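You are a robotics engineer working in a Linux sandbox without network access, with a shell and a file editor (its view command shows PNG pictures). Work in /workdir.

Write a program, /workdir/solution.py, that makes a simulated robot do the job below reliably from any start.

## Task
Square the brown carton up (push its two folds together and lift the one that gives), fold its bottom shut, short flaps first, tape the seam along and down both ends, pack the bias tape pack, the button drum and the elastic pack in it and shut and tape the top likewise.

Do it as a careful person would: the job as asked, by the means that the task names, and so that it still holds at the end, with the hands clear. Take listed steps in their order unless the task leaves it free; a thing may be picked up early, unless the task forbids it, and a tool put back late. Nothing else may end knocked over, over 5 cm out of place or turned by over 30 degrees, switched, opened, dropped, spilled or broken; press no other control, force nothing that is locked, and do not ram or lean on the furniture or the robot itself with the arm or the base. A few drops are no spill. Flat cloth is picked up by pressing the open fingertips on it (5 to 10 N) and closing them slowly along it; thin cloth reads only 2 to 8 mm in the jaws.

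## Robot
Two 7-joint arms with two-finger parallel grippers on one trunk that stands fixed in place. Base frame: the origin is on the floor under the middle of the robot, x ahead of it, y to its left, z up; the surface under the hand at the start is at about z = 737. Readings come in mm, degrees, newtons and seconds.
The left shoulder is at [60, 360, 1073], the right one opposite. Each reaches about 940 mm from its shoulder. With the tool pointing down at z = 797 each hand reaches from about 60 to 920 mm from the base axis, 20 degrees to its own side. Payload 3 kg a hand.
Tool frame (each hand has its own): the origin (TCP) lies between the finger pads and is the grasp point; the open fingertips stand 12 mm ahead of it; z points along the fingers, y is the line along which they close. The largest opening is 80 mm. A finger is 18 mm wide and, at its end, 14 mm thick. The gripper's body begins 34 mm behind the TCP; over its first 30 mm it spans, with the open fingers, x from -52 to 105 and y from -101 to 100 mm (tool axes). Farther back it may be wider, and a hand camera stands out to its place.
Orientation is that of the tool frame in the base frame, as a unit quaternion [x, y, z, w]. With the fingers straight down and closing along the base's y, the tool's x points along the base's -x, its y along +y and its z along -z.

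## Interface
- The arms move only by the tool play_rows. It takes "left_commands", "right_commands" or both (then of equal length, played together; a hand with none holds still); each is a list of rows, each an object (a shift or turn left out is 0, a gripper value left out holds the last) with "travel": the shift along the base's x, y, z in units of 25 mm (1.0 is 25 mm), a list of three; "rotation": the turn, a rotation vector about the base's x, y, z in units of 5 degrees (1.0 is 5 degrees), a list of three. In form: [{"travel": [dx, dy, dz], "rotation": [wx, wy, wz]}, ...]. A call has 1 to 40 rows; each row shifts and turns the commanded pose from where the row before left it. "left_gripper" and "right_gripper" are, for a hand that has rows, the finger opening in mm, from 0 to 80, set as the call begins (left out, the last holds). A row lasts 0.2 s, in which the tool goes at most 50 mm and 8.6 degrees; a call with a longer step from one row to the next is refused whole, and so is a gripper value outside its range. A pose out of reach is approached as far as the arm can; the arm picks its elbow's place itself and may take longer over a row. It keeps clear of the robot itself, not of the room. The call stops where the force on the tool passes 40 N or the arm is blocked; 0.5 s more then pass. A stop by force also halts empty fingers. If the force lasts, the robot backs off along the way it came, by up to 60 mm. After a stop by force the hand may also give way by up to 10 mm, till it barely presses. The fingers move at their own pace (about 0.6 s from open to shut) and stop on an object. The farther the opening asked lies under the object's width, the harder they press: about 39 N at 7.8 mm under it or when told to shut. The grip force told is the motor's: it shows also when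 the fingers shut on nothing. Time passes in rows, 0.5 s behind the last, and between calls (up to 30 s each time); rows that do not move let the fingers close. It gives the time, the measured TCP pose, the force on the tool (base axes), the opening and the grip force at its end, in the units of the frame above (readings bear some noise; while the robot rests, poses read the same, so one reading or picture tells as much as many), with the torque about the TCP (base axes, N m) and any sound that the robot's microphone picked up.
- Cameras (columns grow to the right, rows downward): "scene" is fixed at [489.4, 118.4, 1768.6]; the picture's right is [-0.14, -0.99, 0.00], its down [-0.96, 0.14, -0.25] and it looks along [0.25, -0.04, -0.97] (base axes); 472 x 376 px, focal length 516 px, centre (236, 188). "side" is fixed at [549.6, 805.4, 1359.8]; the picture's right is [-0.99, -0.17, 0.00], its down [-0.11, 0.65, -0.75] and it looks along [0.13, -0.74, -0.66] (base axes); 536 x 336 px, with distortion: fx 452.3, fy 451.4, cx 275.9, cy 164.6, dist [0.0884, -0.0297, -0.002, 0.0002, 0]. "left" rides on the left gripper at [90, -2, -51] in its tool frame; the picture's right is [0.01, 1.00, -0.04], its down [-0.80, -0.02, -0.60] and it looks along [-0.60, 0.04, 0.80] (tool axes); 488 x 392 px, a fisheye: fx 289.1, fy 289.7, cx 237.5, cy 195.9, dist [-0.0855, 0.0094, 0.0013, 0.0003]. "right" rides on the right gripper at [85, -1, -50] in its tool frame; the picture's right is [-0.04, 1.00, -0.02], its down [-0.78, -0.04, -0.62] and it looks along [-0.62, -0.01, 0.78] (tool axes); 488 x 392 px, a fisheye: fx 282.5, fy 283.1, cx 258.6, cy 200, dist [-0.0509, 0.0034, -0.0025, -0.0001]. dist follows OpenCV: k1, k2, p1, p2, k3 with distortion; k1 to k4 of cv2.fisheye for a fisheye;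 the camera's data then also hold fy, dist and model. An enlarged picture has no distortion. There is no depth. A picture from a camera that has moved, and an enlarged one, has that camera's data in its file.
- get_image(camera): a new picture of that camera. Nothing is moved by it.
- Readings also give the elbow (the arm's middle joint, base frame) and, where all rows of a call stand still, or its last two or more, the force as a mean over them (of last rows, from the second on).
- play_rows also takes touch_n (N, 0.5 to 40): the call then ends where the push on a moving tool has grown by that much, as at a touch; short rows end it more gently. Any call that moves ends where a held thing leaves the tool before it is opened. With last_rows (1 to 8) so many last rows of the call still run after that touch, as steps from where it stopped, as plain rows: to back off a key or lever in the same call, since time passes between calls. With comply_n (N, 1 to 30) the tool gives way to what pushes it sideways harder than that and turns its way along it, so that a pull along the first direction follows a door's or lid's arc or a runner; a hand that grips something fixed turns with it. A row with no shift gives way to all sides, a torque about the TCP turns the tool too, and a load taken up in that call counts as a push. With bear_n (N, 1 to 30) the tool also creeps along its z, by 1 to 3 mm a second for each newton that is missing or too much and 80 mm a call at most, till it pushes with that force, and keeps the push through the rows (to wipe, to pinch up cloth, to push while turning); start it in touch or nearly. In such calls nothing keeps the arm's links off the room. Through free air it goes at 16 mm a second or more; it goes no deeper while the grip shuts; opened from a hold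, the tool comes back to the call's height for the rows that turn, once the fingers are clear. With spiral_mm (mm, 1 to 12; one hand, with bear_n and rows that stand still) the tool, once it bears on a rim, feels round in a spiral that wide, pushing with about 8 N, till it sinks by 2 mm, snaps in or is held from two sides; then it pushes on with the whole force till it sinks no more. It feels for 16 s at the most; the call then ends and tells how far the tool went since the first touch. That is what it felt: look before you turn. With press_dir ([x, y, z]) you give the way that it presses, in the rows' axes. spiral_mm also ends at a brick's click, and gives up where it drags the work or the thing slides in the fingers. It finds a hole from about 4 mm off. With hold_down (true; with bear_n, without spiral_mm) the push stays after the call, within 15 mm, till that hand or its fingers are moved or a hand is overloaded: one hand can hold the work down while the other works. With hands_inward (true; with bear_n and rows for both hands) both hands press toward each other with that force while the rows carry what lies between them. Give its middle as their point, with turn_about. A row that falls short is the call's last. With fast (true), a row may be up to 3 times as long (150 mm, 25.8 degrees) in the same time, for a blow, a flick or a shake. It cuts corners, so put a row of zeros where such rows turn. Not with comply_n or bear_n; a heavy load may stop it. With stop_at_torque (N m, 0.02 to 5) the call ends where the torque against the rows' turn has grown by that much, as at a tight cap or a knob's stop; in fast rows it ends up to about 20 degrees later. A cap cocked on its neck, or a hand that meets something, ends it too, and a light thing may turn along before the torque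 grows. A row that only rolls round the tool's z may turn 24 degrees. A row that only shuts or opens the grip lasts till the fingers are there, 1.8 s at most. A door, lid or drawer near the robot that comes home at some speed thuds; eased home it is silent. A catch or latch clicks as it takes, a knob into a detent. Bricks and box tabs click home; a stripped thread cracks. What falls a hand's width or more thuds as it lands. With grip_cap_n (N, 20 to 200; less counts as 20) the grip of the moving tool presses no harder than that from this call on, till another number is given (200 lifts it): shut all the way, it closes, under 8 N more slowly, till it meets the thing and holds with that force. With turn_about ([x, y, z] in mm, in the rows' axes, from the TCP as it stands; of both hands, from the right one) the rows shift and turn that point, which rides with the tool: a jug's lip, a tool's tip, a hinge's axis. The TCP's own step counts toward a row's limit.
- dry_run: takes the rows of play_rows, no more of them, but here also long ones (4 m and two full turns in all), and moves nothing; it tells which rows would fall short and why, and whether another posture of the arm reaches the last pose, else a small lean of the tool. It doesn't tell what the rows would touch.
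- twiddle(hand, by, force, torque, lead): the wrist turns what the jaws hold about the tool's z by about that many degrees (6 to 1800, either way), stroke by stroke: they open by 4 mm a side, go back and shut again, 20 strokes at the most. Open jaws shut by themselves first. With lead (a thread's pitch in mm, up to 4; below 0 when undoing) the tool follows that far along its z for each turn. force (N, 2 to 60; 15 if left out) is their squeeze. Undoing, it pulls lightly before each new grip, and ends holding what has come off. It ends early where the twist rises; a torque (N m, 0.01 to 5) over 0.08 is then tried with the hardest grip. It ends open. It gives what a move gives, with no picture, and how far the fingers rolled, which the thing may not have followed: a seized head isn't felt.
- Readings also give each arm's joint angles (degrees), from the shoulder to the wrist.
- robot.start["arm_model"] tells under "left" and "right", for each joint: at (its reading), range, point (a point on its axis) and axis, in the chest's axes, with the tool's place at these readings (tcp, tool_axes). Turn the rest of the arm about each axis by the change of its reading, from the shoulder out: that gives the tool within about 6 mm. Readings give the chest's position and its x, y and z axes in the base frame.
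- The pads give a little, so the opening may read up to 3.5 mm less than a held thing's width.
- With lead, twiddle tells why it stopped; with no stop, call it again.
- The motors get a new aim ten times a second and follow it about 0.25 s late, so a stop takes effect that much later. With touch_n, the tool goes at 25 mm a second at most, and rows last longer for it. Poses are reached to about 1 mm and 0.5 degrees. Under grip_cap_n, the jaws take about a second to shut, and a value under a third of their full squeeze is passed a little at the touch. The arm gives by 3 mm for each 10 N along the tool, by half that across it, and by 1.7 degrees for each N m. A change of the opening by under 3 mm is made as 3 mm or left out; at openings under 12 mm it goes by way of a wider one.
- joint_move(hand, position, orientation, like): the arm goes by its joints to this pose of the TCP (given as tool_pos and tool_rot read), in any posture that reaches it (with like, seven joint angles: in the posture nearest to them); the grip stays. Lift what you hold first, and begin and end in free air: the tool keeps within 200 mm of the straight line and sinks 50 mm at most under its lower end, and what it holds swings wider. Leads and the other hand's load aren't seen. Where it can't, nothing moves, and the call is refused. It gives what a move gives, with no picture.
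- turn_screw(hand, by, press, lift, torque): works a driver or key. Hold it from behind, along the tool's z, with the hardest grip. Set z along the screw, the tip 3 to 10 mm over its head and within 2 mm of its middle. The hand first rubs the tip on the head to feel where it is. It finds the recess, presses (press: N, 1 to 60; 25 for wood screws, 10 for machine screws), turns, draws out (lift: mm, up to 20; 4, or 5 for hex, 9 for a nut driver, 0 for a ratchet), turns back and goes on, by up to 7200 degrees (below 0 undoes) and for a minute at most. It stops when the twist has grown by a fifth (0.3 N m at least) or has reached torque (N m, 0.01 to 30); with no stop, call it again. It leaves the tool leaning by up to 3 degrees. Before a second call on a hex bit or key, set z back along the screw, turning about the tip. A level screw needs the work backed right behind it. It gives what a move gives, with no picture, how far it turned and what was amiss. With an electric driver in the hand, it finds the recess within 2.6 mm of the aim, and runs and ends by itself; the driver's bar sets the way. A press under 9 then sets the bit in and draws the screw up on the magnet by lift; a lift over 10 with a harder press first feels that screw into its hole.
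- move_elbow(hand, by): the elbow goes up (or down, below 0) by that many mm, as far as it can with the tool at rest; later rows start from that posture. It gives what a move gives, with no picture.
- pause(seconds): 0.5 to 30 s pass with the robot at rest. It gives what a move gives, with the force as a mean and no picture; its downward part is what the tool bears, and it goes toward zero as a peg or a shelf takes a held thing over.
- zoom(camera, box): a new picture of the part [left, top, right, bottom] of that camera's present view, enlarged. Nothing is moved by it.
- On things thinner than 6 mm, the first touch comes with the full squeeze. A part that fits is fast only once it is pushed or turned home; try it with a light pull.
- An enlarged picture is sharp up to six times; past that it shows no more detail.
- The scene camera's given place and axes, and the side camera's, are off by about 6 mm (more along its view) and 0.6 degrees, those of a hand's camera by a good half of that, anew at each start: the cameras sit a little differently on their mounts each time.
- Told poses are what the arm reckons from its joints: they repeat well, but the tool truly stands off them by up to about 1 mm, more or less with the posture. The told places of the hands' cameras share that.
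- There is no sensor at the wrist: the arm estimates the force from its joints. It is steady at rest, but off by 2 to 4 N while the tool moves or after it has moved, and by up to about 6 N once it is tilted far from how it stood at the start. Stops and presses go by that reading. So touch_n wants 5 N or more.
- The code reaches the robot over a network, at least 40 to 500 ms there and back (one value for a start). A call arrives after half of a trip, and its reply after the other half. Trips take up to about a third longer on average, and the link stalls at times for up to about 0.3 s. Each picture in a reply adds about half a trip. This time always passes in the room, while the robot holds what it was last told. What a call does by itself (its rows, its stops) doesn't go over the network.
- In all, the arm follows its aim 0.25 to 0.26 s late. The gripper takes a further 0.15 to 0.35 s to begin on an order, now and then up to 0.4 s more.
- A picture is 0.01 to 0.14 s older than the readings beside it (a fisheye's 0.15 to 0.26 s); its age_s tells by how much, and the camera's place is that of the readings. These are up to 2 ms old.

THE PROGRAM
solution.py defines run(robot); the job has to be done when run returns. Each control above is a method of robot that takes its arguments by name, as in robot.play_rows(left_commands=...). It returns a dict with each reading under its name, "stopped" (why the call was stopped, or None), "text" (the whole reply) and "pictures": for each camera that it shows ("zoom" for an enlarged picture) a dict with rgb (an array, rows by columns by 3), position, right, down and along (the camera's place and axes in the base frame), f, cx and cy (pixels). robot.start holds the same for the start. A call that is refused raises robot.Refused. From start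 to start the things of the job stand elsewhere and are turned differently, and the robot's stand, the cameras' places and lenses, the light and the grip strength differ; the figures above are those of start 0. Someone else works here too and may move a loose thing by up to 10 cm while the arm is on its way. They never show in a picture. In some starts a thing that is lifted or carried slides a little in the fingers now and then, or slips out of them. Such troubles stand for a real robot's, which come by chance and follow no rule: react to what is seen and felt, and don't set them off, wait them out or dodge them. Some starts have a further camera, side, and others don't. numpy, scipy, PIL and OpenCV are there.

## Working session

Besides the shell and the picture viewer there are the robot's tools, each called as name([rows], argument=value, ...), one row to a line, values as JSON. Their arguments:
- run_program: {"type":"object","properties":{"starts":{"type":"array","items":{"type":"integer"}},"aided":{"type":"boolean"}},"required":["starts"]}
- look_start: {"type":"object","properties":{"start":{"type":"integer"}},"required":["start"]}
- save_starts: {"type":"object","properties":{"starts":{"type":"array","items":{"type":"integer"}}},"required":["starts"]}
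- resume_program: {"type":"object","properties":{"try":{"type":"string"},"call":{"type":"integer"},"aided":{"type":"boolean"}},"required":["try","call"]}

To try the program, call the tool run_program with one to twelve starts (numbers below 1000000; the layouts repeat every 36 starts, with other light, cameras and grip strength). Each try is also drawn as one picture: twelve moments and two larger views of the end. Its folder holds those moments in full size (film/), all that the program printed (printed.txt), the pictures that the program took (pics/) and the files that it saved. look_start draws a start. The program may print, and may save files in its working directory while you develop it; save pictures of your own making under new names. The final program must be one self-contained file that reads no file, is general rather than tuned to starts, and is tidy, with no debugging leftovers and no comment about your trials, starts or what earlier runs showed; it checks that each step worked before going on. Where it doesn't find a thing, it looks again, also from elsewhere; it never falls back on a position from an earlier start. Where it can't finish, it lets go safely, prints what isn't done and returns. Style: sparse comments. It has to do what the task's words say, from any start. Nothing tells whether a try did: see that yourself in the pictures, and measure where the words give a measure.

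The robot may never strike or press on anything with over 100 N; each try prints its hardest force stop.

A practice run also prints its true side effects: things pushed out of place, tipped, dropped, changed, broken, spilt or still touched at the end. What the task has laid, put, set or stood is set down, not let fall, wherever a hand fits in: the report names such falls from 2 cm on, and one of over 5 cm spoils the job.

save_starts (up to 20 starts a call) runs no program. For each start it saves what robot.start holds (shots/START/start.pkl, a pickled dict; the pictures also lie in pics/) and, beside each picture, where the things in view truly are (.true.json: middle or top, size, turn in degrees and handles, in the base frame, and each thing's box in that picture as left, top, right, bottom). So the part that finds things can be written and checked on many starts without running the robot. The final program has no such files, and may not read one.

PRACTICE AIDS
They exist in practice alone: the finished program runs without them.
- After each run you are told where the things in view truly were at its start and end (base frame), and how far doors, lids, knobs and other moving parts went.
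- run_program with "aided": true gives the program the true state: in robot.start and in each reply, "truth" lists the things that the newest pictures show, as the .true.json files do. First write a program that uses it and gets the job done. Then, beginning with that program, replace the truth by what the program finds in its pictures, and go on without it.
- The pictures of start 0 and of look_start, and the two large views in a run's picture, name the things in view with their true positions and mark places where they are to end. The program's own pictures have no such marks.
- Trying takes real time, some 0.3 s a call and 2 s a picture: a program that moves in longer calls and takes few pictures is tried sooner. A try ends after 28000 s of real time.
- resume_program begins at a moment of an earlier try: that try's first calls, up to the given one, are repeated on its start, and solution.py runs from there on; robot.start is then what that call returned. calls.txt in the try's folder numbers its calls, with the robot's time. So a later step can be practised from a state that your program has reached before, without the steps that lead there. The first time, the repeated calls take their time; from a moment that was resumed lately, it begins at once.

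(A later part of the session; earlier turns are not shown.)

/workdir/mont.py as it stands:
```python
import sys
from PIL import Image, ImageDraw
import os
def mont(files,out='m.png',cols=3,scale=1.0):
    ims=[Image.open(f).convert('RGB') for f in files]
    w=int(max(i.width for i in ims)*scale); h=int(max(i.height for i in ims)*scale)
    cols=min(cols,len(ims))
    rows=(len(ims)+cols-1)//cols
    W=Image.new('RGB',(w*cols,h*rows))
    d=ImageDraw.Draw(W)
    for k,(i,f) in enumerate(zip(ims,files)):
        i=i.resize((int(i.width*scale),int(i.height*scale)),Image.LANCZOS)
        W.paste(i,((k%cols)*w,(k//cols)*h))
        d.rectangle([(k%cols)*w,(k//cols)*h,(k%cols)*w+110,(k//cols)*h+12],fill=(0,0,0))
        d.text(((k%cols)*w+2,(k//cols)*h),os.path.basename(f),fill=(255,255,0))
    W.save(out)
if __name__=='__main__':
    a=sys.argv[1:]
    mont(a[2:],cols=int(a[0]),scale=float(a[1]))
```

```bash
cd /workdir && cat src/65_pack.py src/90_run.py; cat build.py; cat sm.sh lg.sh mv.sh
```

```text
    def see_goods(self, name, views, near, within):
        spot = spot_goods(views[-1], name, self.table, near, within)
        found = None if spot is None else fit_goods(views, name, spot, name in self.tumbled)
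        if found:
            self.goods[name] = found
        return found

    def find_goods(self, name):
        """Find one of the goods and those still to be packed after it; gives the picture that shows it."""
        rig, box = self.rig, self.box.at(self.table)
        for pose in ((vec(430, -250, self.table + 350), down(25)), (box(0, 10, 330), down(0) @ rot(Y, 22)),
                     (vec(560, -180, self.table + 330), down(60)), (vec(400, -60, self.table + 380), down(-30) @ rot(Y, 15))):
            self.veer('right', pose)
            view = rig.look('right')
            if self.see_goods(name, [view], rig.arms['right'].shoulder, 890):
                for other in list(GOODS)[list(GOODS).index(name) + 1:]:
                    self.see_goods(other, [view], self.goods[name][0].origin, 230)
                return view
            self.tumbled.add(name)
        raise Failed(f'the {name} is not in sight')

    def goods_grasp(self, name):
        """The best pose that the right arm can take on one of the goods, its opening and its lean."""
        foot, shape = self.goods[name]
        length, width, height = np.ptp(shape, axis=0)
        others = np.vstack([f.place(patch(*np.sort(s, 0)[[0, -1], :2].T.ravel()) * (1 if len(s) == 8 else 0.85))
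                            for n, (f, s) in self.goods.items() if n != name] + [-1000 * X])
        opening, away = min(width + 20, 80), unit((foot.origin - self.tape_at.origin) * Y)
        yaws = [(a + b, b) for a in (0, 180) for b in (0, -12, 12, -24, 24)] if length > width + 5 else [(a, 0) for a in range(0, 360, 15)]
        choices = []
        for (yaw, twist), lean, cant in itertools.product(yaws, (PACK_LEAN, 20, 33), (0, -8, 8)):
            at = Frame(*foot.origin[:2], foot.yaw + yaw, foot.origin[2])
            point = foot(cos(yaw - twist) * min(length - width, 25) * 0.72 * (twist == 0 and length > 55), 0, height + 1 - lean / 8)
            turn = rot(at.u, cant) @ aim(at.u * sin(lean) - Z * cos(lean), at.u)
            near = abs((others - point) @ at.axes)
            tight = np.clip(np.minimum(20 - near[:, 0], opening / 2 + 20 - near[:, 1]), 0, 15).max() + self.intrusion((point, turn))
            low = abs(at.v @ away) * (8 - cant * np.sign(at.v @ away))
            cost = 8 * tight + 3 * low + abs(cant) + 2 * abs(twist) + 8 * (lean - PACK_LEAN) - 6 * at.u[0]
            choices.append((cost, (point, turn), min(opening + abs(twist) / 2, 80), lean))
        for _, pose, opening, lean in sorted(choices, key=lambda c: c[0]):
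            if self.rig.arms['right'].posture(pose)[1] > 9:
                return pose, opening, lean
        raise Failed(f'the {name} is out of reach')

    def pick(self, name, far_view):
        """Grip one of the goods and lift it; gives the hand's lean and where the hand is on it."""
        rig = self.rig
        for _ in range(4):
            before = self.goods[name][0].origin
            pose, opening, _ = self.goods_grasp(name)
            self.veer('right', self.raised(pose, 240), opening=opening)
            rig.move('right', shifted(pose, Z * 105))
            if not self.see_goods(name, [far_view] * (name in self.tumbled) + [rig.look('right')], before, 200):
                raise Failed(f'the {name} is no longer there')
            fine, opening, lean = self.goods_grasp(name)
            if norm(self.goods[name][0].origin - before) < 20:
                break
        self.veer('right', shifted(fine, Z * 90), opening=opening)
        rig.move('right', shifted(fine, Z * 32), step=20, still=1)
        if rig.move('right', fine, step=4, touch_n=9) and rig.pose('right')[0][2] > fine[0][2] + 4:
            raise Failed(f'the hand met something above the {name}')
        (foot, shape), at = self.goods[name], rig.pose('right')[0]
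        if abs(rig.grip('right', 0, grip_cap_n=20) + 1.5 - np.ptp(shape[:, 1])) > 8:
            rig.grip('right', opening)
            raise Failed(f'the fingers missed the {name}')
        self.taken_at = rig.pose('right')
        rig.move('right', self.raised(rig.aims['right'], 200 + np.ptp(shape[:, 2])), step=25)
        return lean, norm((at - foot.origin)[:2]), at[2] - foot.origin[2]

    def set_down(self, pose, above, early=17):
        """Lower what the right hand holds from this far above a pose until it stands, at most so early, and let go."""
        rig = self.rig
        self.veer('right', self.raised(pose, rig.aims['right'][0][2] - self.table), step=35)
        rig.move('right', shifted(pose, Z * above), step=25, still=1)
        for push in (8, 10):
            if rig.width('right') < 15:
                raise Slipped('the hand is empty')
            if rig.pose('right')[0][2] > pose[0][2] + 14:
                rig.move('right', shifted(pose, -Z * 3), step=5, touch_n=push)
        if rig.pose('right')[0][2] > pose[0][2] + early:
            raise Failed('the hand met something on its way down')
        rig.grip('right', rig.width('right') + 14)
        self.taken_at = None
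        rig.move('right', self.raised(rig.aims['right'], 230), step=20)

    def put_back(self):
        self.lift_hands(250, ['right'])
        if self.taken_at and self.rig.width('right') > 15:
            self.set_down(self.taken_at, 40)
        self.taken_at = None

    def pack(self, name):
        for _ in range(6):
            try:
                if self.stow(name):
                    del self.goods[name]
                    return self.see_box(self.box, 0)
            except Failed as trouble:
                print(f'Packing the {name} stopped:', trouble)
                if isinstance(trouble, Slipped) or 'missed' in str(trouble):
                    self.tumbled.add(name)
                self.put_back()
                self.see_box(self.box, 0)
        raise Failed(f'the {name} could not be packed')

    def stow(self, name):
        """Put one of the goods into the carton, or first nearer if it is far; tells whether it is in."""
        view, box = self.find_goods(name), self.box.at(self.table)
        if (abs(box.local(self.goods[name][0].origin)[:2]) < (105, 70)).all():
            return True
        lean, ahead, height = self.pick(name, view)
        if lean > PACK_LEAN:
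            foot, (pos, turn) = self.goods[name][0], self.taken_at
            spot = self.bench.spot(patch(-45, 45, -45, 45), Frame(520, -220, 0, self.table), range(380, 641, 20),
                                   np.arange(-420, box.origin[1] - 240, 20), [0], 70)
            self.set_down((pos + spot.origin - foot.origin, turn), 40)
            return False
        v, floor = PLACES[name]
        self.set_down((box(0, max(v + ahead, -6), floor + height), aim(box.v * sin(lean) - Z * cos(lean), box.v)),
                      185 - floor, 95 - floor - height)
        return True
def run(robot):
    job = Job(robot)
    steps = job.steps()
    for i, (_, step) in enumerate(steps):
        try:
            step()
        except (Failed, robot.Refused) as trouble:
            print(f'Stopped: {trouble}. Not done: ' + '; '.join(name for name, _ in steps[i:]))
            job.let_go()
            return
    print('The carton is packed and taped.')
#!/usr/bin/env python3
"""build.py final | build.py dev [last] [run_dir step] [extra.py]"""
import sys,glob,py_compile,os,time
src='\n\n\n'.join(open(f).read().strip('\n') for f in sorted(glob.glob('/workdir/src/*.py')))+'\n'
src=src.replace('\n\n\n    def ','\n\n    def ')
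a=sys.argv[1:]
if a[0]=='dev':
    ex=[x for x in a if x.endswith('.py')]; a=[x for x in a if x not in ex]
    last=int(a[1]) if len(a)>1 else 99; res=''
    if len(a)>2:
        f=glob.glob(f'/workdir/runs/{a[2]}*/state_{a[3]}_*.txt')[0]; res=open(f).read(); print('resume',f)
    src+=f"\nLAST={last}\nSPLIT={os.environ.get('SPLIT','').split()!r}\nLETGO={os.environ.get('LETGO',0)}\nRESUME={res!r}\nTRACE={os.environ.get('TRACE','fit_flat fit_tube fit_box find_gun fit_goods fit_gun_in_hand see_tape').split()!r}\n"+open('/workdir/dev.py').read()+''.join(open(x).read() for x in ex)
open('/workdir/solution.py','w').write(src); py_compile.compile('/workdir/solution.py',doraise=True); print(time.ctime())
G='FAILED\|top [0-9]\|heard\|>>\|stopped\|END\|REFUSED\|again' W=${W:-230} ./lg.sh $1 | sed -E 's/\(the readings are from after the stop\); the commanded pose is now the measured one//'
#!/bin/bash
# lg.sh [run-prefix] : logs of the last batch
p=${1:-$(ls runs | tail -1 | cut -c1-3)}
for d in runs/$p*; do echo "## $d"; grep -v "${X:-^$}" $d/log.txt | grep "${G:-.}" | cut -c1-${W:-190} | tail -${N:-60}; done; date
#!/bin/bash
# mv.sh run from to [fields]
awk -v a=$2 -v b=$3 '$1>=a && $1<=b' runs/$1*/moves.txt | grep -v get_image | cut -d'#' -f${4:-1} | sed -E 's/-0([] ,])/0\1/g; s/ [BT]\[([01?] ?){4}\]//g; s/ B\[(90 ?|\? ?){4}\]//g' | cut -c1-${W:-200}
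```

```bash
cd /workdir && cat src/20_view.py src/30_find.py src/35_carton.py; cat dev.py
```

```text
class View:
    """One picture with its camera's geometry and its colours freed of the camera's cast."""

    def __init__(self, pic, tone=None):
        self.pic = pic
        self.eye = vec(*pic['position'])
        self.axes = np.array([pic[k] for k in ('right', 'down', 'along')], float)
        rgb = cv2.GaussianBlur(np.asarray(pic['rgb'], np.float32), (0, 0), 0.7) + 8
        hue = np.log(rgb[..., :2] / rgb[..., 1:])
        self.tone = tone or self.find_tone(rgb, hue)
        white, gain = self.tone
        a, b = np.moveaxis((hue - white) * gain, -1, 0)
        light = rgb.mean(2)
        self.maps = {
            'light': np.minimum(light / light.mean(), 1.2),
            'dark': ramp(light / light.mean(), 0.75, 0.3),
            'table': ramp(-a, 0.04, 0.12) * ramp(b, 0.0, 0.06),
            'card': ramp(a, -0.16, 0.06) * ramp(b, 0.12, 0.24) * ramp(a, 0.5, 0.35),
            'red': ramp(a - 0.6 * np.abs(b - 0.1), 0.1, 0.4),
            'teal': ramp(-a - 1.5 * np.abs(b + 0.03), -0.02, 0.2),
            'purple': ramp(a - 1.5 * b, 0.05, 0.35) * ramp(-b, -0.03, 0.06) * ramp(a, -0.05, 0.03),
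            'orange': ramp(a, 0.11, 0.3) * ramp(b, 0.15, 0.35),
        }
        for kind in ('teal', 'purple', 'orange'):
            self.maps[kind] = cv2.morphologyEx(self.maps[kind], cv2.MORPH_CLOSE, np.ones((7, 7)))

    @staticmethod
    def find_tone(rgb, hue):
        def mode(values, guess, radius):
            for k in (2.5, 1.5, 1, 1):
                near = values[np.linalg.norm(values - guess, axis=1) < radius * k]
                guess = np.median(near, 0) if len(near) > 50 else guess
            return guess

        low = rgb.min(2)
        white = mode(hue[(low > np.percentile(low, 90)) & (rgb.max(2) < 258)], vec(0, 0.03), 0.07)
        green = mode(hue.reshape(-1, 2) - white, vec(-0.24, 0.2), 0.09)
        return white, np.clip(0.27 / norm(green), 0.75, 1.3)

    def pixels(self, points):
        c = self.pic
        x, y, z = np.moveaxis((points - self.eye) @ self.axes.T, -1, 0)
        r = np.hypot(x, y) + 1e-9
        k = list(c.get('dist', ())) + [0] * 5
        if c.get('model') == 'fisheye':
            t = np.minimum(np.arctan2(r, z), 1.6)
            bent = t * (1 + k[0] * t**2 + k[1] * t**4 + k[2] * t**6 + k[3] * t**8)
        else:
            t = np.minimum(r / np.maximum(z, 1e-6), 1.2)
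            bent = t * (1 + k[0] * t**2 + k[1] * t**4)
        return c['cx'] + c['f'] * bent * x / r, c['cy'] + c.get('fy', c['f']) * bent * y / r

    def read(self, kind, points):
        """A colour map's values where these points show; nan outside the picture."""
        col, row = self.pixels(points)
        return ndimage.map_coordinates(self.maps[kind], [row - 0.5, col - 0.5], order=1, cval=np.nan)

    def outline(self, corners):
        """The ends of the edges that bound a convex solid in this picture."""
        rays = corners - self.eye
        basis = aim(rays.mean(0), self.axes[0])
        seen = rays @ basis
        hull = cv2.convexHull((1000 * seen[:, :2] / np.maximum(seen[:, 2:], 1)).astype(np.float32), returnPoints=False)
        return corners[hull[:, 0]], corners[np.roll(hull[:, 0], -1)]

    def contrast(self, kind, a, b, width):
        """How much more of a colour lies just inside these edges than just outside."""
        if not len(a):
            return 0.0
        n = max(2, 72 // len(a))
        on = a[:, None] + (b - a)[:, None] * ((np.arange(n) + 0.5) / n)[:, None]
        span = np.cross(unit(b - self.eye), unit(a - self.eye))
        out = unit(span)[:, None, None] * (width * vec(0.2, 0.5, 1))[:, None]
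        inner, outer = self.read(kind, np.array([on[:, :, None] - out, on[:, :, None] + out]))
        return float(np.average(np.nan_to_num(inner - outer).mean((1, 2)), weights=np.linalg.norm(span, axis=1) + 1e-9))


def climb(score, start, scales, widths):
    """Maximise score(state, width), coarse to fine; entries with a scale of zero stay."""
    state = vec(*start)
    moves = np.array([m for m in np.diag(vec(*scales)) if m.any()])
    simplex = np.vstack([np.zeros(len(moves)), 0.5 * np.eye(len(moves))])
    for width in widths:
        best = optimize.minimize(lambda x: -score(state + width * x @ moves, width), simplex[0], method='Nelder-Mead',
                                 options={'initial_simplex': simplex, 'xatol': 0.04, 'fatol': 1, 'maxfev': 300})
        state = state + width * best.x @ moves
    return state, -best.fun


def camera_shift(shots):
    """How far a hand's camera sits from its told place (tool axes), judged by its dark finger pads."""
    def score(shift, width):
        total = 0
        for view, pos, turn, opening in shots:
            lines = [vec((8.3, 1.5, 11), (8.3, 9.3, 11), (8.3, 9.3, -4.1), (-5, 9.3, -4.1)) + Y * opening / 2]
            lines.append(lines[0][::-1] * vec(1, -1, 1))
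            lines = (np.array(lines) - shift) @ turn.T + pos
            total += view.contrast('dark', lines[:, :-1].reshape(-1, 3), lines[:, 1:].reshape(-1, 3), width)
        return total

    steps = range(-12, 13, 3)
    starts = [max(block([x], steps, steps), key=lambda s: score(s, 3)) for x in range(-10, 11, 4)]
    return max((climb(score, start, (2, 1, 1), (3, 1.5)) for start in starts), key=lambda f: f[1])[0]


def fit_solids(views, kind, solids, start, scales, widths):
    """Fit the outlines of solids(state) to a colour; gives the state and the mean contrast."""
    def score(state, width):
        return np.mean([v.contrast(kind, *v.outline(s), width) for s in solids(state) for v in views])

    return climb(score, start, scales, widths)


CELL = 4
PLAN = np.stack(np.meshgrid(np.arange(160, 1060, CELL), np.arange(-640, 860, CELL), [0.0], indexing='ij'), -1)[:, :, 0]


def from_above(views, kind, z):
    """A colour as each view shows it on the level z; nan where the view has nothing."""
    return np.array([v.read(kind, PLAN + Z * z) for v in views], np.float32)


def blend(maps):
    return np.nansum(maps, 0) / np.maximum(np.isfinite(maps).sum(0), 1).astype(np.float32)


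def search(inside, outside, distance, reach, rim, yaws):
    """The place and turn at which a shape, given by its signed distance, best fits two plan maps."""
    steps = np.arange(-reach // CELL, reach // CELL + 1) * CELL
    found = []
    for yaw in yaws:
        d = distance(*(block(steps, steps, [0]) @ rot(Z, yaw)).T[:2]).reshape(len(steps), -1)
        core, ring = np.float32(d < 0), np.float32((d > CELL) & (d < rim))
        fit = cv2.filter2D(inside, -1, core / core.sum(), borderType=cv2.BORDER_CONSTANT)
        fit *= cv2.filter2D(outside, -1, ring / ring.sum(), borderType=cv2.BORDER_CONSTANT)
        at = np.unravel_index(fit.argmax(), fit.shape)
        found.append((fit[at], *PLAN[at][:2], yaw))
    return max(found)


FLAT = block((-183.5, 183.5), (-126.5, 126.5), (0, 11))


def fit_flat(views, guess, free_height=False, widths=(24, 10, 5)):
    state, quality = fit_solids(views, 'card', lambda s: [Frame(*s).place(FLAT)], guess.state, (1, 1, 0.3, free_height), widths)
    return Frame(*state) if quality > 0.25 and abs(state[3] - guess.origin[2]) < 16 else None


def find_flat(views, z):
    """The flat carton, with u toward the fold that gives."""
    card, table = (blend(from_above(views, kind, z + 8)) for kind in ('card', 'table'))
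    quality, *state = search(card, table, lambda u, v: np.maximum(abs(u) - 187, abs(v) - 127), 260, 30, range(0, 180, 6))
    flat = fit_flat(views, Frame(*state, z), widths=(30, 20)) if quality > 0.3 else None
    if flat is None:
        return None

    def slots(side):
        across = block(side * np.arange(22, 53), [-115, -100, -85, -70, 70, 85, 100, 115], [9]).reshape(31, 8, 3)
        light = np.array([v.read('light', flat.place(across)) for v in views])
        return np.nansum(np.median(light, 1) - light.min(1))

    return flat if slots(-1) > slots(1) else Frame(*(flat.state + vec(0, 0, 180, 0)))


GUN_HANDLE = block((-111, 18), (-10.5, 10.5), (14, 44))
GUN_HUB = disc(76, 26, 37, [57])
GUN_ROLLER = vec(183, -32.5, 29)


def find_gun(views, z):
    """The tape gun: the origin lies under the grip on its handle, u points to its head."""
    red = blend(from_above(views, 'red', z + 44))
    quality, *state = search(red, 1 - red, lambda u, v: np.minimum(np.maximum(abs(u + 49) - 63, abs(v) - 12),
                                                                  np.hypot(u - 76, v - 26) - 37), 160, 30, range(-180, 180, 6))
    state, contrast = fit_solids(views, 'red', lambda s: [Frame(*s).place(GUN_HANDLE), Frame(*s).place(GUN_HUB)],
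                                 (*state, z), (1, 1, 0.5, 0), (24, 16, 10, 6, 3))
    return Frame(*state) if quality > 0.35 and contrast > 0.3 else None


def brick(*size):
    """A box on each of its faces, the largest first."""
    return [block((-size[a] / 2, size[a] / 2), (-size[b] / 2, size[b] / 2), (0, size[c])) for a, b, c in ((0, 1, 2), (0, 2, 1), (1, 2, 0))]


GOODS = {
    'bias tape pack': ('teal', brick(70, 45, 30)),
    'button drum': ('purple', [disc(0, 0, 24.5, (0, 32)), disc(0, 24.5, 24.5, (-16, 16))[:, (0, 2, 1)]]),
    'elastic pack': ('orange', brick(60, 40, 28)),
}


def spot_goods(view, name, z, near, within):
    """The rough place of one of the goods, by its colour."""
    colour = blend(from_above([view], GOODS[name][0], z + 30))
    region = np.float32(np.linalg.norm((PLAN - near)[..., :2], axis=2) < within)
    quality, x, y, _ = search(colour * region, (1 - colour)**2,
                              lambda u, v: np.interp(np.hypot(u, v), (0, 26, 55, 99), (-9, 0, CELL, 48)), 84, 30, [0])
    return vec(x, y, z) if quality > 0.12 else None


def fit_goods(views, name, spot, tumbled):
    """The foot and the turn of one of the goods, and its shape as it lies."""
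    kind, shapes = GOODS[name]
    around = np.nanmean(views[-1].read('table', spot + disc(0, 0, 55, [0], 36)))
    foot = spot[2] + (0 if around > 0.75 else 11)

    def fit(shape, state, free_size, widths):
        length, width, _ = np.ptp(shape, axis=0)
        return fit_solids(views, kind, lambda s: [Frame(*s[:3], foot).place(shape * (1 + 0.08 * np.tanh(s[3])))],
                          state, (1, 1, 3 * (length > width + 5), 0.3 * free_size), widths)

    found, best = None, 0.25
    for shape in shapes if tumbled else shapes[:1]:
        state, _ = max((fit(shape, (*spot[:2], yaw, 0), False, (12, 6)) for yaw in range(0, 180, 45)), key=lambda f: f[1])
        state, quality = fit(shape, state, True, (5, 3))
        if quality > best:
            found, best = (Frame(*state[:3], foot), shape * (1 + 0.08 * np.tanh(state[3]))), quality + 0.02
    return found
def tube(angle):
    """The corners of the carton lying on a long wall, opened by this angle, in the flat carton's frame."""
    low = block((-183.5 - 5 * sin(angle), 33.5 + 5 * sin(angle)), (-126.5, 126.5), (0, 7))
    return np.vstack([low, low + 150 * vec(cos(angle), 0, sin(angle))])


def fit_tube(views, guess):
    """The frame of the lying carton and how far it is open."""
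    state, quality = max((fit_solids(views, 'card', lambda s: [Frame(*s[:4]).place(tube(np.clip(s[4], 0, 130)))],
                                     (*guess.state, angle), (1, 1, 0.3, 0, 0.6), (30, 14, 6, 4))
                          for angle in (10, 75)), key=lambda f: f[1])
    return (Frame(*state[:4]), state[4]) if quality > 0.25 else (None, 0)


def fit_box(views, guess, table, spread=24):
    """The frame of the standing carton, from its foot and its upright edges, and how far it is out of square."""
    height = guess.origin[2] - table
    shape = block((-113.5, 113.5), (-78.5, 78.5), (-height, 0))

    def score(state, width):
        corners = Frame(*state[:4]).place(shape + np.outer(shape[:, 1], (sin(state[4]), cos(state[4]) - 1, 0)))
        total = 0
        for view in views:
            a, b = view.outline(corners)
            low = np.minimum(a[:, 2], b[:, 2]) < table + 1
            total += view.contrast('card', a[low], b[low], width)
        return total / len(views)

    steps, turns = np.arange(-spread, spread + 1, 24), np.arange(-spread // 3, spread // 3 + 1, 8)
    starts = [vec(*guess.state, 0) + vec(*shift, 0, 0) for shift in block(steps, steps, turns)]
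    state, _ = climb(score, max(starts, key=lambda s: score(s, 26)), (1, 1, 0.4, 0, 0), (20,))
    state, quality = climb(score, state, (1, 1, 0.4, 0, 0.6), (10, 5, 3))
    return (Frame(*state[:4]), state[4]) if quality > 0.3 else (None, 0)


def patch(u0, u1, v0, v1):
    return block(np.linspace(u0, u1, int((u1 - u0) / 25) + 2), np.linspace(v0, v1, int((v1 - v0) / 25) + 2), [0])


class Bench:
    """The table's near edge and the room between the things on it; the carton counts as room."""

    def __init__(self, views, flat, gun):
        free = np.nan_to_num(from_above(views, 'table', flat.origin[2])).max(0) > 0.5
        free |= (abs(flat.local(PLAN))[..., :2] < (194, 136)).all(-1)
        free = ndimage.median_filter(free, 9)
        ys = np.flatnonzero(abs(PLAN[0, :, 1] - 100) < 340)[::6]
        x, y = PLAN[free[:, ys].argmax(0), ys, :2].T
        self.slope = np.median((x[10:] - x[:-10]) / (y[10:] - y[:-10]))
        self.edge = np.median(x - self.slope * y)
        free |= self.inset(PLAN) < 30
        free &= ~(abs(gun.local(PLAN) - X * 40)[..., :2] < (158, 22)).all(-1)
        self.gaps = CELL * (ndimage.distance_transform_edt(free) - ndimage.distance_transform_edt(~free))

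    def inset(self, points):
        return points[..., 0] - self.edge - self.slope * points[..., 1]

    def room(self, points):
        cells = np.moveaxis((points - PLAN[0, 0])[..., :2] / CELL, -1, 0)
        return ndimage.map_coordinates(self.gaps, cells, order=1, mode='nearest')

    def crowding(self, points, margin):
        return (np.maximum(margin - self.room(points), 0)**2).sum(-1)

    def spot(self, footprint, wish, xs, ys, yaws, inset):
        """The place nearest to the wish at which a footprint has room."""
        def cost(frame):
            off = (frame.state - wish.state) * vec(1, 1, 4, 0)
            return self.crowding(frame.place(footprint), 20) + off @ off / 30 + 50 * max(inset - self.inset(frame.origin), 0)**2

        return min((Frame(*s, wish.origin[2]) for s in block(xs, ys, yaws)), key=cost)

    def route(self, flat, goal):
        """Frames through which the flat carton can slide to the goal."""
        a, b = flat.state, goal.state.copy()
        b[2] = a[2] + wrap(b[2] - a[2])
        rim = patch(-187, 187, -127, 127)
        rim = rim[(abs(rim[:, :2]) > (186, 126)).any(1)]

        def path(x, y, early, late):
            vias = [vec(x, y, a[2] + (b[2] - a[2]) * k, a[3]) for k in (early, late)]
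            return [Frame(*s) for p, q in zip([a, *vias], [*vias, b]) for s in np.linspace(p, q, 7)[1:]]

        def cost(frames):
            places = np.array([f.place(rim) for f in [flat, *frames]])
            overhang = np.maximum(85 - self.inset(np.array([f.origin for f in frames])), 0)
            return self.crowding(places, 20).sum() / 5 + 5 * overhang @ overhang + np.linalg.norm(np.diff(places, axis=0), axis=2).mean(1).sum()

        vias = block(np.arange(-45, 140, 30) + b[0], np.arange(-90, 91, 30) + (a[1] + b[1]) / 2, [0])[:, :2]
        direct = path(*(a + b)[:2] / 2, 0.5, 0.5)
        return min([direct] + [path(*via, *turns) for via in vias for turns in ((0, 1), (0.5, 0.5), (0, 0.5))], key=cost)




# ---- development wrapper ----
import builtins, pickle, base64, zlib, sys, traceback, time
np.set_printoptions(precision=1, suppress=True, linewidth=200)
_log = open('log.txt', 'w'); _moves = open('moves.txt', 'w')
def _g(v, p='%.0f'): return ','.join(p % x for x in v)
class Spy:
    def __init__(s, robot, n=0):
        s.r = robot; s.start = robot.start; s.Refused = robot.Refused; s.n = n; s.T = {}; s.t = 0; s.take(robot.start); s.rig = None
    def take(s, r):
        s.fresh = set(); s.t = r.get('time_s', s.t)
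        for t in r.get('truth') or []: s.T[t['name']] = t; s.fresh.add(t['name'])
    def ang(s, n):
        n = 'brown carton ' + n
        return '%.0f' % s.T[n]['now'] if n in s.fresh else '?'
    def truth(s):
        if not s.fresh: return ''
        o = 'W%s B[%s] T[%s]' % (s.ang('left wall') if s.ang('left wall') != '?' else s.ang('right wall'), *[' '.join(s.ang('%s %s flap' % (a, e)) for a in ('left', 'right', 'front', 'back')) for e in ('bottom', 'top')])
        c = s.T['brown carton'] if 'brown carton' in s.fresh else None
        if c:
            a = c['yaw']
            if c['tilt'] < 30: o += ' flat %s y%.0f t%.0f' % (_g(vec(*c['centre']) + 75 * vec(cos(a), sin(a), 0)), a, c['tilt'])
            elif 'brown carton back wall' in s.fresh: o += ' box %s y%.0f t%.0f' % (_g((vec(*c['centre']) + s.T['brown carton back wall']['centre']) / 2), a, c['tilt'])
            else: o += ' front %s y%.0f t%.0f' % (_g(c['centre']), a, c['tilt'])
        return o
    def things(s):
        return ' | '.join('%s %s y%.0f t%.0f' % (n.split()[-2], _g(s.T[n]['centre']), s.T[n]['yaw'], s.T[n]['tilt']) for n in ('red tape gun', *GOODS) if n in s.fresh)
    def inhand(s, r):
        if 'red tape gun' not in s.fresh or not 15 < r['left_grip_width'] < 40: return ''
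        g = s.T['red tape gun']; P = vec(*r['left_tool_pos']); R = Rotation.from_quat(r['left_tool_rot']).as_matrix()
        c, h = (vec(*g['centre']) - P) @ R, (vec(*g['handles'][0]) - P) @ R
        return 'c%s h%s piv%.0f pry%.0f M%s' % (_g(c), _g(h), np.degrees(np.arctan2((c - h)[2], -(c - h)[0])), np.degrees(np.arcsin(unit(c - h)[1])), _g(vec(*r['left_ft_torque']) @ R * 100))
    def __getattr__(s, name):
        def call(**k):
            f = sys._getframe(1)
            while f and not (isinstance(f.f_locals.get('self'), Job) and f.f_code.co_name not in ('insist', 'travel')): f = f.f_back
            where = f.f_code.co_name if f else ''
            try: r = getattr(s.r, name)(**k)
            except s.Refused as e:
                print('REFUSED', where, name, e); raise
            s.n += 1; s.take(r)
            if 'left_tool_pos' in r:
                hs = ' '.join('%s %s F%s w%.0f' % (h[0].upper(), _g(r[h + '_tool_pos']), _g(r[h + '_wrist_force']), r[h + '_grip_width']) for h in HANDS)
                extra = ' | '.join(l for l in r['text'].split('\n') if not l.startswith(('left_', 'right_', 'left joints', 'right joints', 'time_s', 'chest', 'stops so far', 'hardest', 'truth')))
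                extra = extra.replace('the force on the tool changed by as much as was asked', 'touch').split('; the commanded')[0].split('(the readings')[0]
                if name != 'pause': builtins.print(s.n, where, hs, s.truth(), extra, '#', *[_g(r[h + '_joint angles']) for h in HANDS], '#', s.things(), '#', s.inhand(r), file=_moves, flush=True)
                if extra and name != 'pause' and not extra.rstrip().endswith(('touch', 'rip', 'snap')) and 'mean' not in extra: print('>>', where, extra)
            else: builtins.print(s.n, where, name, k.get('camera'), file=_moves, flush=True)
            return {k: v for k, v in r.items() if k != 'truth'}
        return call
def print(*a): builtins.print('[%d %.0fs]' % (_spy.n, _spy.t), *a, file=_log, flush=True)
def _show(x):
    if isinstance(x, Frame): return '(%s)' % _g(x.state, '%.1f')
    if isinstance(x, (tuple, list)): return ' '.join(map(_show, x))
    if isinstance(x, np.ndarray) and x.ndim == 2: return _g(np.ptp(x, axis=0))
    if isinstance(x, float): return '%.2f' % x
    return str(x).replace('\n', '')
def _trace(name):
    f = globals()[name]
    def g(*a, **k):
        r = f(*a, **k); print('  ', name, *[x for x in a if isinstance(x, str)], _show(r), '~', _spy.things() if 'g' in name.split('_')[1][0] else _spy.truth()); return r
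    globals()[name] = g
for _n in TRACE:
    if _n in globals(): _trace(_n)
_go = Rig.go
def _split(self, left=(), right=(), **k):
    f = sys._getframe(1)
    while f and f.f_code.co_name not in SPLIT: f = f.f_back
    n = max(len(left), len(right))
    if not f or n < 2: return _go(self, left, right, **k)
    for i in range(n):
        if _go(self, *[[p[min(i, len(p) - 1)]] if p else () for p in (left, right)], **k): return True
        k.pop('opening', None)
    return False
Rig.go = _split
def _pack(x):
    if isinstance(x, (Frame, Bench, Arm, Rig, Job)): return ('@' + type(x).__name__, {k: _pack(v) for k, v in x.__dict__.items() if k not in ('robot', 'now')})
    if isinstance(x, dict): return {k: _pack(v) for k, v in x.items()}
    if isinstance(x, (list, tuple)): return type(x)(_pack(v) for v in x)
    if isinstance(x, View): return None
    if isinstance(x, np.ndarray) and x.size > 9999: return x.round().astype(np.float32)
    return x
def _unpack(x):
    if isinstance(x, tuple) and len(x) == 2 and isinstance(x[0], str) and x[0][:1] == '@':
        o = object.__new__(globals()[x[0][1:]]); o.__dict__.update(_unpack(x[1])); return o
    if isinstance(x, dict): return {k: _unpack(v) for k, v in x.items()}
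    if isinstance(x, (list, tuple)): return type(x)(_unpack(v) for v in x)
    return x
def run(robot):
    global _spy
    if RESUME:
        first, n, state = pickle.loads(zlib.decompress(base64.b64decode(RESUME)))
        _spy = Spy(robot, n); old = _unpack(state); now = robot.start if 'left_tool_pos' in robot.start else _spy.pause(seconds=0.5)
        init = Rig.__init__; Rig.__init__ = lambda s, r: None; job = Job(_spy); job.__dict__.update(old.__dict__); job.rig.robot = _spy; job.rig.now = now
        for h in HANDS:
            if norm(job.rig.aims[h][0] - job.rig.pose(h)[0]) > 12: print('DIVERGED', h, job.rig.aims[h][0], job.rig.pose(h)[0]); job.rig.aims[h] = job.rig.pose(h)
    else:
        first = 0; _spy = Spy(robot); job = Job(_spy)
    t0 = time.time()
    for i, (name, step) in list(enumerate(job.steps()))[first:LAST]:
        try: step()
        except Exception as e:
            print('FAILED', i, name, repr(e), _spy.truth(), ' < '.join('%s:%d' % (f.name, f.lineno) for f in traceback.extract_tb(e.__traceback__)[:0:-1]))
            for c in ('scene', 'left', 'right'): _spy.get_image(camera=c)
            if LETGO: job.let_go()
            return
        print('done', i, name, _spy.truth(), _show([job.lay_at, job.fold_at, job.tape_at]) if i == 0 else '')
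        open('state_%d_%d.txt' % (i + 1, _spy.n), 'w').write(base64.b64encode(zlib.compress(pickle.dumps((i + 1, _spy.n, _pack(job))))).decode())
    try:
        if 'extra' in globals(): extra(job)
    except Exception: print(traceback.format_exc()[-400:])
    print('END real %.0f s' % (time.time() - t0))
```

```bash
cd /workdir && W=260 ./mv.sh 078_start50 70 95 1,3; ls runs/078_start41/pics | tail -20; tail -22 runs/078_start41/log.txt | cut -c1-220
```

```text
70 fold_short_flaps L 420,190,922 F2,1,15 w0 R 418,67,936 F-1,0,2 w80 W88 B[100 78 0 0] box 457,102,868 y-90 t90  # tape 639,-140,767 y-154 t0 | button 680,-214,767 y-156 t0 | elastic 572,-218,766 y-69 t0 
71 fold_short_flaps L 420,190,922 F1,1,15 w0 R 419,102,929 F-2,0,2 w80 W88 B[100 90 0 0] box 458,102,868 y-90 t90  # tape 639,-140,767 y-154 t0 | button 680,-214,767 y-156 t0 | elastic 572,-218,766 y-69 t0 
72 fold_short_flaps L 421,271,960 F2,-1,2 w0 R 419,102,930 F-2,0,4 w80 W88 B[89 89 0 0] box 458,102,868 y-90 t90  # tape 639,-140,767 y-154 t0 | button 680,-214,767 y-156 t0 | elastic 572,-218,766 y-69 t0 
73 fold_short_flaps L 536,261,977 F1,1,1 w64 R 419,102,930 F-2,1,2 w80 W87 B[89 89 0 0] box 458,102,868 y-90 t90  # tape 639,-140,767 y-154 t0 | button 680,-214,767 y-156 t0 | elastic 572,-218,766 y-69 t0 
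74 fold_short_flaps L 536,193,977 F1,1,0 w64 R 419,102,930 F-2,0,2 w80 W87 B[89 89 0 0] box 458,102,868 y-90 t90  # tape 639,-140,767 y-154 t0 | button 680,-214,767 y-156 t0 | elastic 572,-218,766 y-69 t0 
75 pinch L 535,194,977 F0,1,0 w3 R 419,102,930 F-2,0,2 w80 W87 B[89 89 0 0] box 458,102,868 y-90 t90  # tape 639,-140,767 y-154 t0 | button 680,-214,767 y-156 t0 | elastic 572,-218,766 y-69 t0 
76 fold_short_flaps L 485,193,949 F1,2,4 w3 R 419,102,929 F-2,-1,3 w80 W87 B[89 89 0 59] box 458,102,868 y-90 t90  # tape 639,-140,767 y-154 t0 | button 680,-214,767 y-156 t0 | elastic 572,-218,766 y-69 t0 
77 fold_short_flaps L 485,193,949 F1,2,5 w3 R 500,31,960 F-2,1,-1 w80 W87 B[86 89 0 59] T[0 0 1 2] box 458,102,868 y-90 t90  # tape 639,-140,767 y-154 t0 | button 680,-214,767 y-156 t0 | elastic 572,-218,766 y-69 t0 
78 fold_short_flaps L 488,194,954 F1,2,1 w22 R 501,31,963 F-1,1,3 w80 W87 B[86 89 0 54] T[0 0 2 0] box 456,102,868 y-90 t90  # tape 639,-140,767 y-154 t0 | button 680,-214,767 y-156 t0 | elastic 572,-218,766 y-69 t0 
79 fold_short_flaps L 490,260,954 F1,1,1 w22 R 501,31,963 F-1,0,3 w80 W87 B[86 89 0 54] T[0 0 2 0] box 456,102,868 y-90 t90  # tape 639,-140,767 y-154 t0 | button 680,-214,767 y-156 t0 | elastic 572,-218,766 y-69 t0 
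80 fold_short_flaps L 490,260,954 F1,2,1 w22 R 491,32,933 F0,0,8 w80 W87 B[90 90 0 90] T[0 0 3 -1] box 454,102,868 y-90 t90  # tape 639,-140,767 y-154 t0 | button 680,-214,767 y-156 t0 | elastic 572,-218,766 y-69 t0 
81 fold_short_flaps L 537,360,1042 F2,2,0 w22 R 491,32,933 F-1,0,10 w80 W87 B[90 90 0 90] T[0 0 4 -1] box 454,102,868 y-90 t90  # tape 639,-140,767 y-154 t0 | button 680,-214,767 y-156 t0 | elastic 572,-218,766 y-69 t0 
82 fold_short_flaps L 537,360,1042 F2,2,0 w22 R 492,7,1020 F-2,0,0 w80 W88 B[84 89 0 47] T[0 0 2 -1] box 445,102,868 y-91 t90  # tape 639,-140,767 y-154 t0 | button 680,-214,767 y-156 t0 | elastic 572,-218,766 y-69 t0 
83 take_near_flap L 537,360,1042 F2,2,-1 w22 R 379,24,1022 F0,-1,-1 w44 W88 B[84 89 0 47] T[0 0 2 -1] box 445,102,868 y-91 t90  # tape 639,-140,767 y-154 t0 | button 680,-214,767 y-156 t0 | elastic 572,-218,766 y-69 t0 
84 take_near_flap L 537,360,1042 F2,2,-1 w22 R 379,25,982 F-1,-1,0 w44 W88 B[84 89 0 47] T[0 0 2 -1] box 445,102,868 y-91 t90  # tape 639,-140,767 y-154 t0 | button 680,-214,767 y-156 t0 | elastic 572,-218,766 y-69 t0 
85 pinch L 537,360,1042 F2,2,-1 w22 R 379,25,982 F-1,-1,-1 w3 W88 B[84 89 0 47] box 456,102,868 y-90 t90  # tape 639,-140,767 y-154 t0 | button 680,-214,767 y-156 t0 | elastic 572,-218,766 y-69 t0 
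86 tow L 537,360,1042 F2,2,0 w22 R 645,44,982 F-2,1,0 w3 W87 B[84 89 0 46] box 552,100,868 y14 t90  # tape 639,-140,767 y-154 t0 | button 680,-214,767 y-156 t0 | elastic 572,-218,766 y-69 t0 
87 press_far_flap L 372,131,1042 F1,0,1 w22 R 645,44,982 F-2,1,0 w3 W87 B[84 89 0 46] box 552,100,868 y14 t90  # tape 639,-140,767 y-154 t0 | button 680,-214,767 y-156 t0 | elastic 572,-218,766 y-69 t0 
88 press_far_flap L 455,124,1017 F0,2,1 w0 R 645,44,982 F-2,0,0 w3 W87 B[84 89 0 46] box 551,100,868 y14 t90  # tape 639,-140,767 y-154 t0 | button 680,-214,767 y-156 t0 | elastic 572,-218,766 y-69 t0 
89 press_far_flap L 460,107,937 F1,0,11 w0 R 645,43,982 F-2,1,0 w3 W88 B[90 90 0 90] box 550,100,868 y14 t90  # tape 639,-140,767 y-154 t0 | button 680,-214,767 y-156 t0 | elastic 572,-218,766 y-69 t0 
90 fold_long_flaps L 460,107,937 F1,0,11 w0 R 644,44,982 F-1,0,0 w80 W88 B[90 90 0 90] box 550,100,868 y14 t90  # tape 639,-140,767 y-154 t0 | button 680,-214,767 y-156 t0 | elastic 572,-218,766 y-69 t0 
91 fold_long_flaps L 460,107,937 F0,1,11 w0 R 623,40,984 F-1,0,-1 w80 W88 B[90 90 0 90] box 550,100,868 y14 t90  # tape 639,-140,767 y-154 t0 | button 680,-214,767 y-156 t0 | elastic 572,-218,766 y-69 t0 
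92 fold_long_flaps L 460,109,937 F0,3,10 w0 R 595,115,947 F-10,-7,33 w80 W88 B[90 90 59 90] box 550,124,868 y27 t90  # tape 639,-140,767 y-154 t0 | button 680,-214,767 y-156 t0 | elastic 572,-218,766 y-69 t0 
277_right.json
277_right.png
280_right.json
280_right.png
284_right.json
284_right.png
288_left.json
288_left.png
289_right.json
289_right.png
293_right.json
293_right.png
297_right.json
297_right.png
300_scene.json
300_scene.png
301_left.json
301_left.png
302_right.json
302_right.png
[189 422s]    fit_goods bias tape pack (757.8,-218.1,-15.1,752.2) 72,46,31 ~ tape 756,-217,767 y-15 t0 | button 733,-135,766 y-81 t0 | elastic 833,-148,766 y102 t0
[203 454s]    fit_box (479.3,96.3,-90.0,840.7) -2.05 ~ W88 B[90 ? 90 90] T[0 0 0 -64] box 479,98,793 y90 t90
[203 454s] done 9 pack the bias tape pack W88 B[90 ? 90 90] T[0 0 0 -64] box 479,98,793 y90 t90 
[206 458s]    fit_goods button drum (729.5,-138.0,135.0,752.2) 45,45,29 ~ tape 454,98,760 y-1 t0 | button 733,-135,766 y-81 t0 | elastic 833,-148,766 y102 t0
[206 458s]    fit_goods elastic pack (828.5,-152.5,99.5,752.2) 56,37,26 ~ tape 454,98,760 y-1 t0 | button 733,-135,766 y-81 t0 | elastic 833,-148,766 y102 t0
[210 463s]    fit_goods button drum (732.4,-135.9,135.0,752.2) 45,45,30 ~ tape 454,98,760 y-1 t0 | button 733,-135,766 y-81 t0 | elastic 833,-148,766 y102 t0
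[224 494s]    fit_box (479.1,96.1,-90.0,840.7) -2.19 ~ W88 B[90 ? 90 90] T[0 0 0 -64] box 479,98,793 y90 t90
[224 494s] done 10 pack the button drum W88 B[90 ? 90 90] T[0 0 0 -64] box 479,98,793 y90 t90 
[227 498s]    fit_goods elastic pack (828.4,-152.7,-79.5,752.2) 56,37,26 ~ tape 454,98,760 y-1 t0 | button 517,96,759 y9 t0 | elastic 833,-148,766 y102 t0
[231 504s]    fit_goods elastic pack None ~ tape 454,98,760 y-1 t0 | button 517,96,759 y9 t0 | elastic 833,-148,766 y102 t0
[231 504s] Packing the elastic pack stopped: the elastic pack is no longer there
[236 511s]    fit_box (479.0,96.4,-90.1,840.7) -2.16 ~ W88 B[90 ? 90 90] T[0 0 0 -64] box 479,98,793 y90 t90
[239 515s]    fit_goods elastic pack (828.5,-152.9,99.7,752.2) 56,37,26 ~ tape 454,98,760 y-1 t0 | button 517,96,759 y9 t0 | elastic 833,-148,766 y102 t0
[243 522s]    fit_goods elastic pack None ~ tape 454,98,760 y-1 t0 | button 517,96,759 y9 t0 | elastic 833,-148,766 y102 t0
[243 522s] Packing the elastic pack stopped: the elastic pack is no longer there
[248 528s]    fit_box (479.2,96.2,-89.9,840.7) -2.11 ~ W88 B[90 ? 90 90] T[0 0 0 -64] box 479,98,793 y90 t90
[251 532s]    fit_goods elastic pack (829.1,-152.4,-80.3,752.2) 56,37,26 ~ tape 454,98,760 y-1 t0 | button 517,96,759 y9 t0 | elastic 833,-148,766 y102 t0
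[255 539s]    fit_goods elastic pack (832.3,-146.0,102.0,752.2) 62,41,29 ~ tape 454,98,760 y-1 t0 | button 517,96,759 y9 t0 | elastic 833,-148,766 y102 t0
[256 542s] >> veer right hand out of reach, approached as far as the arm can: row 6 (row 6: the arm is stretched; short by 3.0 mm and 8.0 degrees)
[256 542s] Packing the elastic pack stopped: a pose is out of reach
[257 544s] >> lift_hands right hand out of reach, approached as far as the arm can: row 3 (row 3: the arm is stretched; short by 23.0 mm and 0.0 degrees)
[257 544s] FAILED 11 pack the elastic pack Failed('a pose is out of reach') W88 B[? ? 90 90] T[0 0 0 -64] box 479,98,793 y90 t90 go:490 < _split:1359 < lift_hands:591 < put_back:1235 < pack:1250 < <lambda>:583
```

```bash
cd /workdir && W=200 ./mv.sh 078_start41 227 231 1,2;  W=200 ./mv.sh 078_start41 252 257 1,2; grep -n "get_image" runs/078_start41/moves.txt | tail -14 | cut -c1-60; python3 mont.py 3 1 runs/078_start41/pics/280_right.png runs/078_start41/pics/284_right.png runs/078_start41/pics/297_right.png
```

```text
228 veer L 479,332,1040 F-1,1,1 w60 R 830,-168,980 F3,1,2 w56 W88 T[0 0 0 -64] box 479,98,793 y90 t90  # 2,-20,2,145,1,55,-87 12,62,10,35,-16,85,-82 
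229 pick L 479,331,1040 F0,1,2 w60 R 830,-168,882 F-1,1,1 w56 W88 T[0 0 0 -64] box 479,98,793 y90 t90  # 2,-20,2,145,1,55,-87 11,64,10,46,-17,72,-80 
252 veer L 479,332,1041 F-1,0,1 w60 R 825,-141,980 F-2,1,-1 w56 W88 T[0 0 0 -64] box 479,98,793 y90 t90  # 2,-20,2,145,1,55,-87 4,60,25,41,-15,80,100 
253 pick L 479,331,1041 F0,-2,1 w60 R 825,-142,882 F0,-1,0 w56 W88 T[0 0 0 -64] box 479,98,793 y90 t90  # 2,-20,2,145,1,55,-87 3,64,23,49,-15,69,99 
256 veer L 479,332,1041 F-1,-2,1 w60 R 825,-147,879 F1,-1,1 w61 W88 T[0 0 0 -64] box 479,98,793 y90 t90 right hand out of reach, approached as far as the arm can: row 6 (row 6: the arm is stretched; s
257 lift_hands L 479,331,1041 F-1,-1,2 w60 R 822,-147,923 F1,1,-1 w61 W88 T[0 0 0 -64] box 479,98,793 y90 t90 right hand out of reach, approached as far as the arm can: row 3 (row 3: the arm is stretc
206:224 watch get_image right
208:227 find_goods get_image right
211:231 pick get_image right
214:235 watch get_image left
215:236 watch get_image right
217:239 find_goods get_image right
220:243 pick get_image right
223:247 watch get_image left
224:248 watch get_image right
226:251 find_goods get_image right
229:255 pick get_image right
232:258  get_image scene
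233:259  get_image left
234:260  get_image right
```

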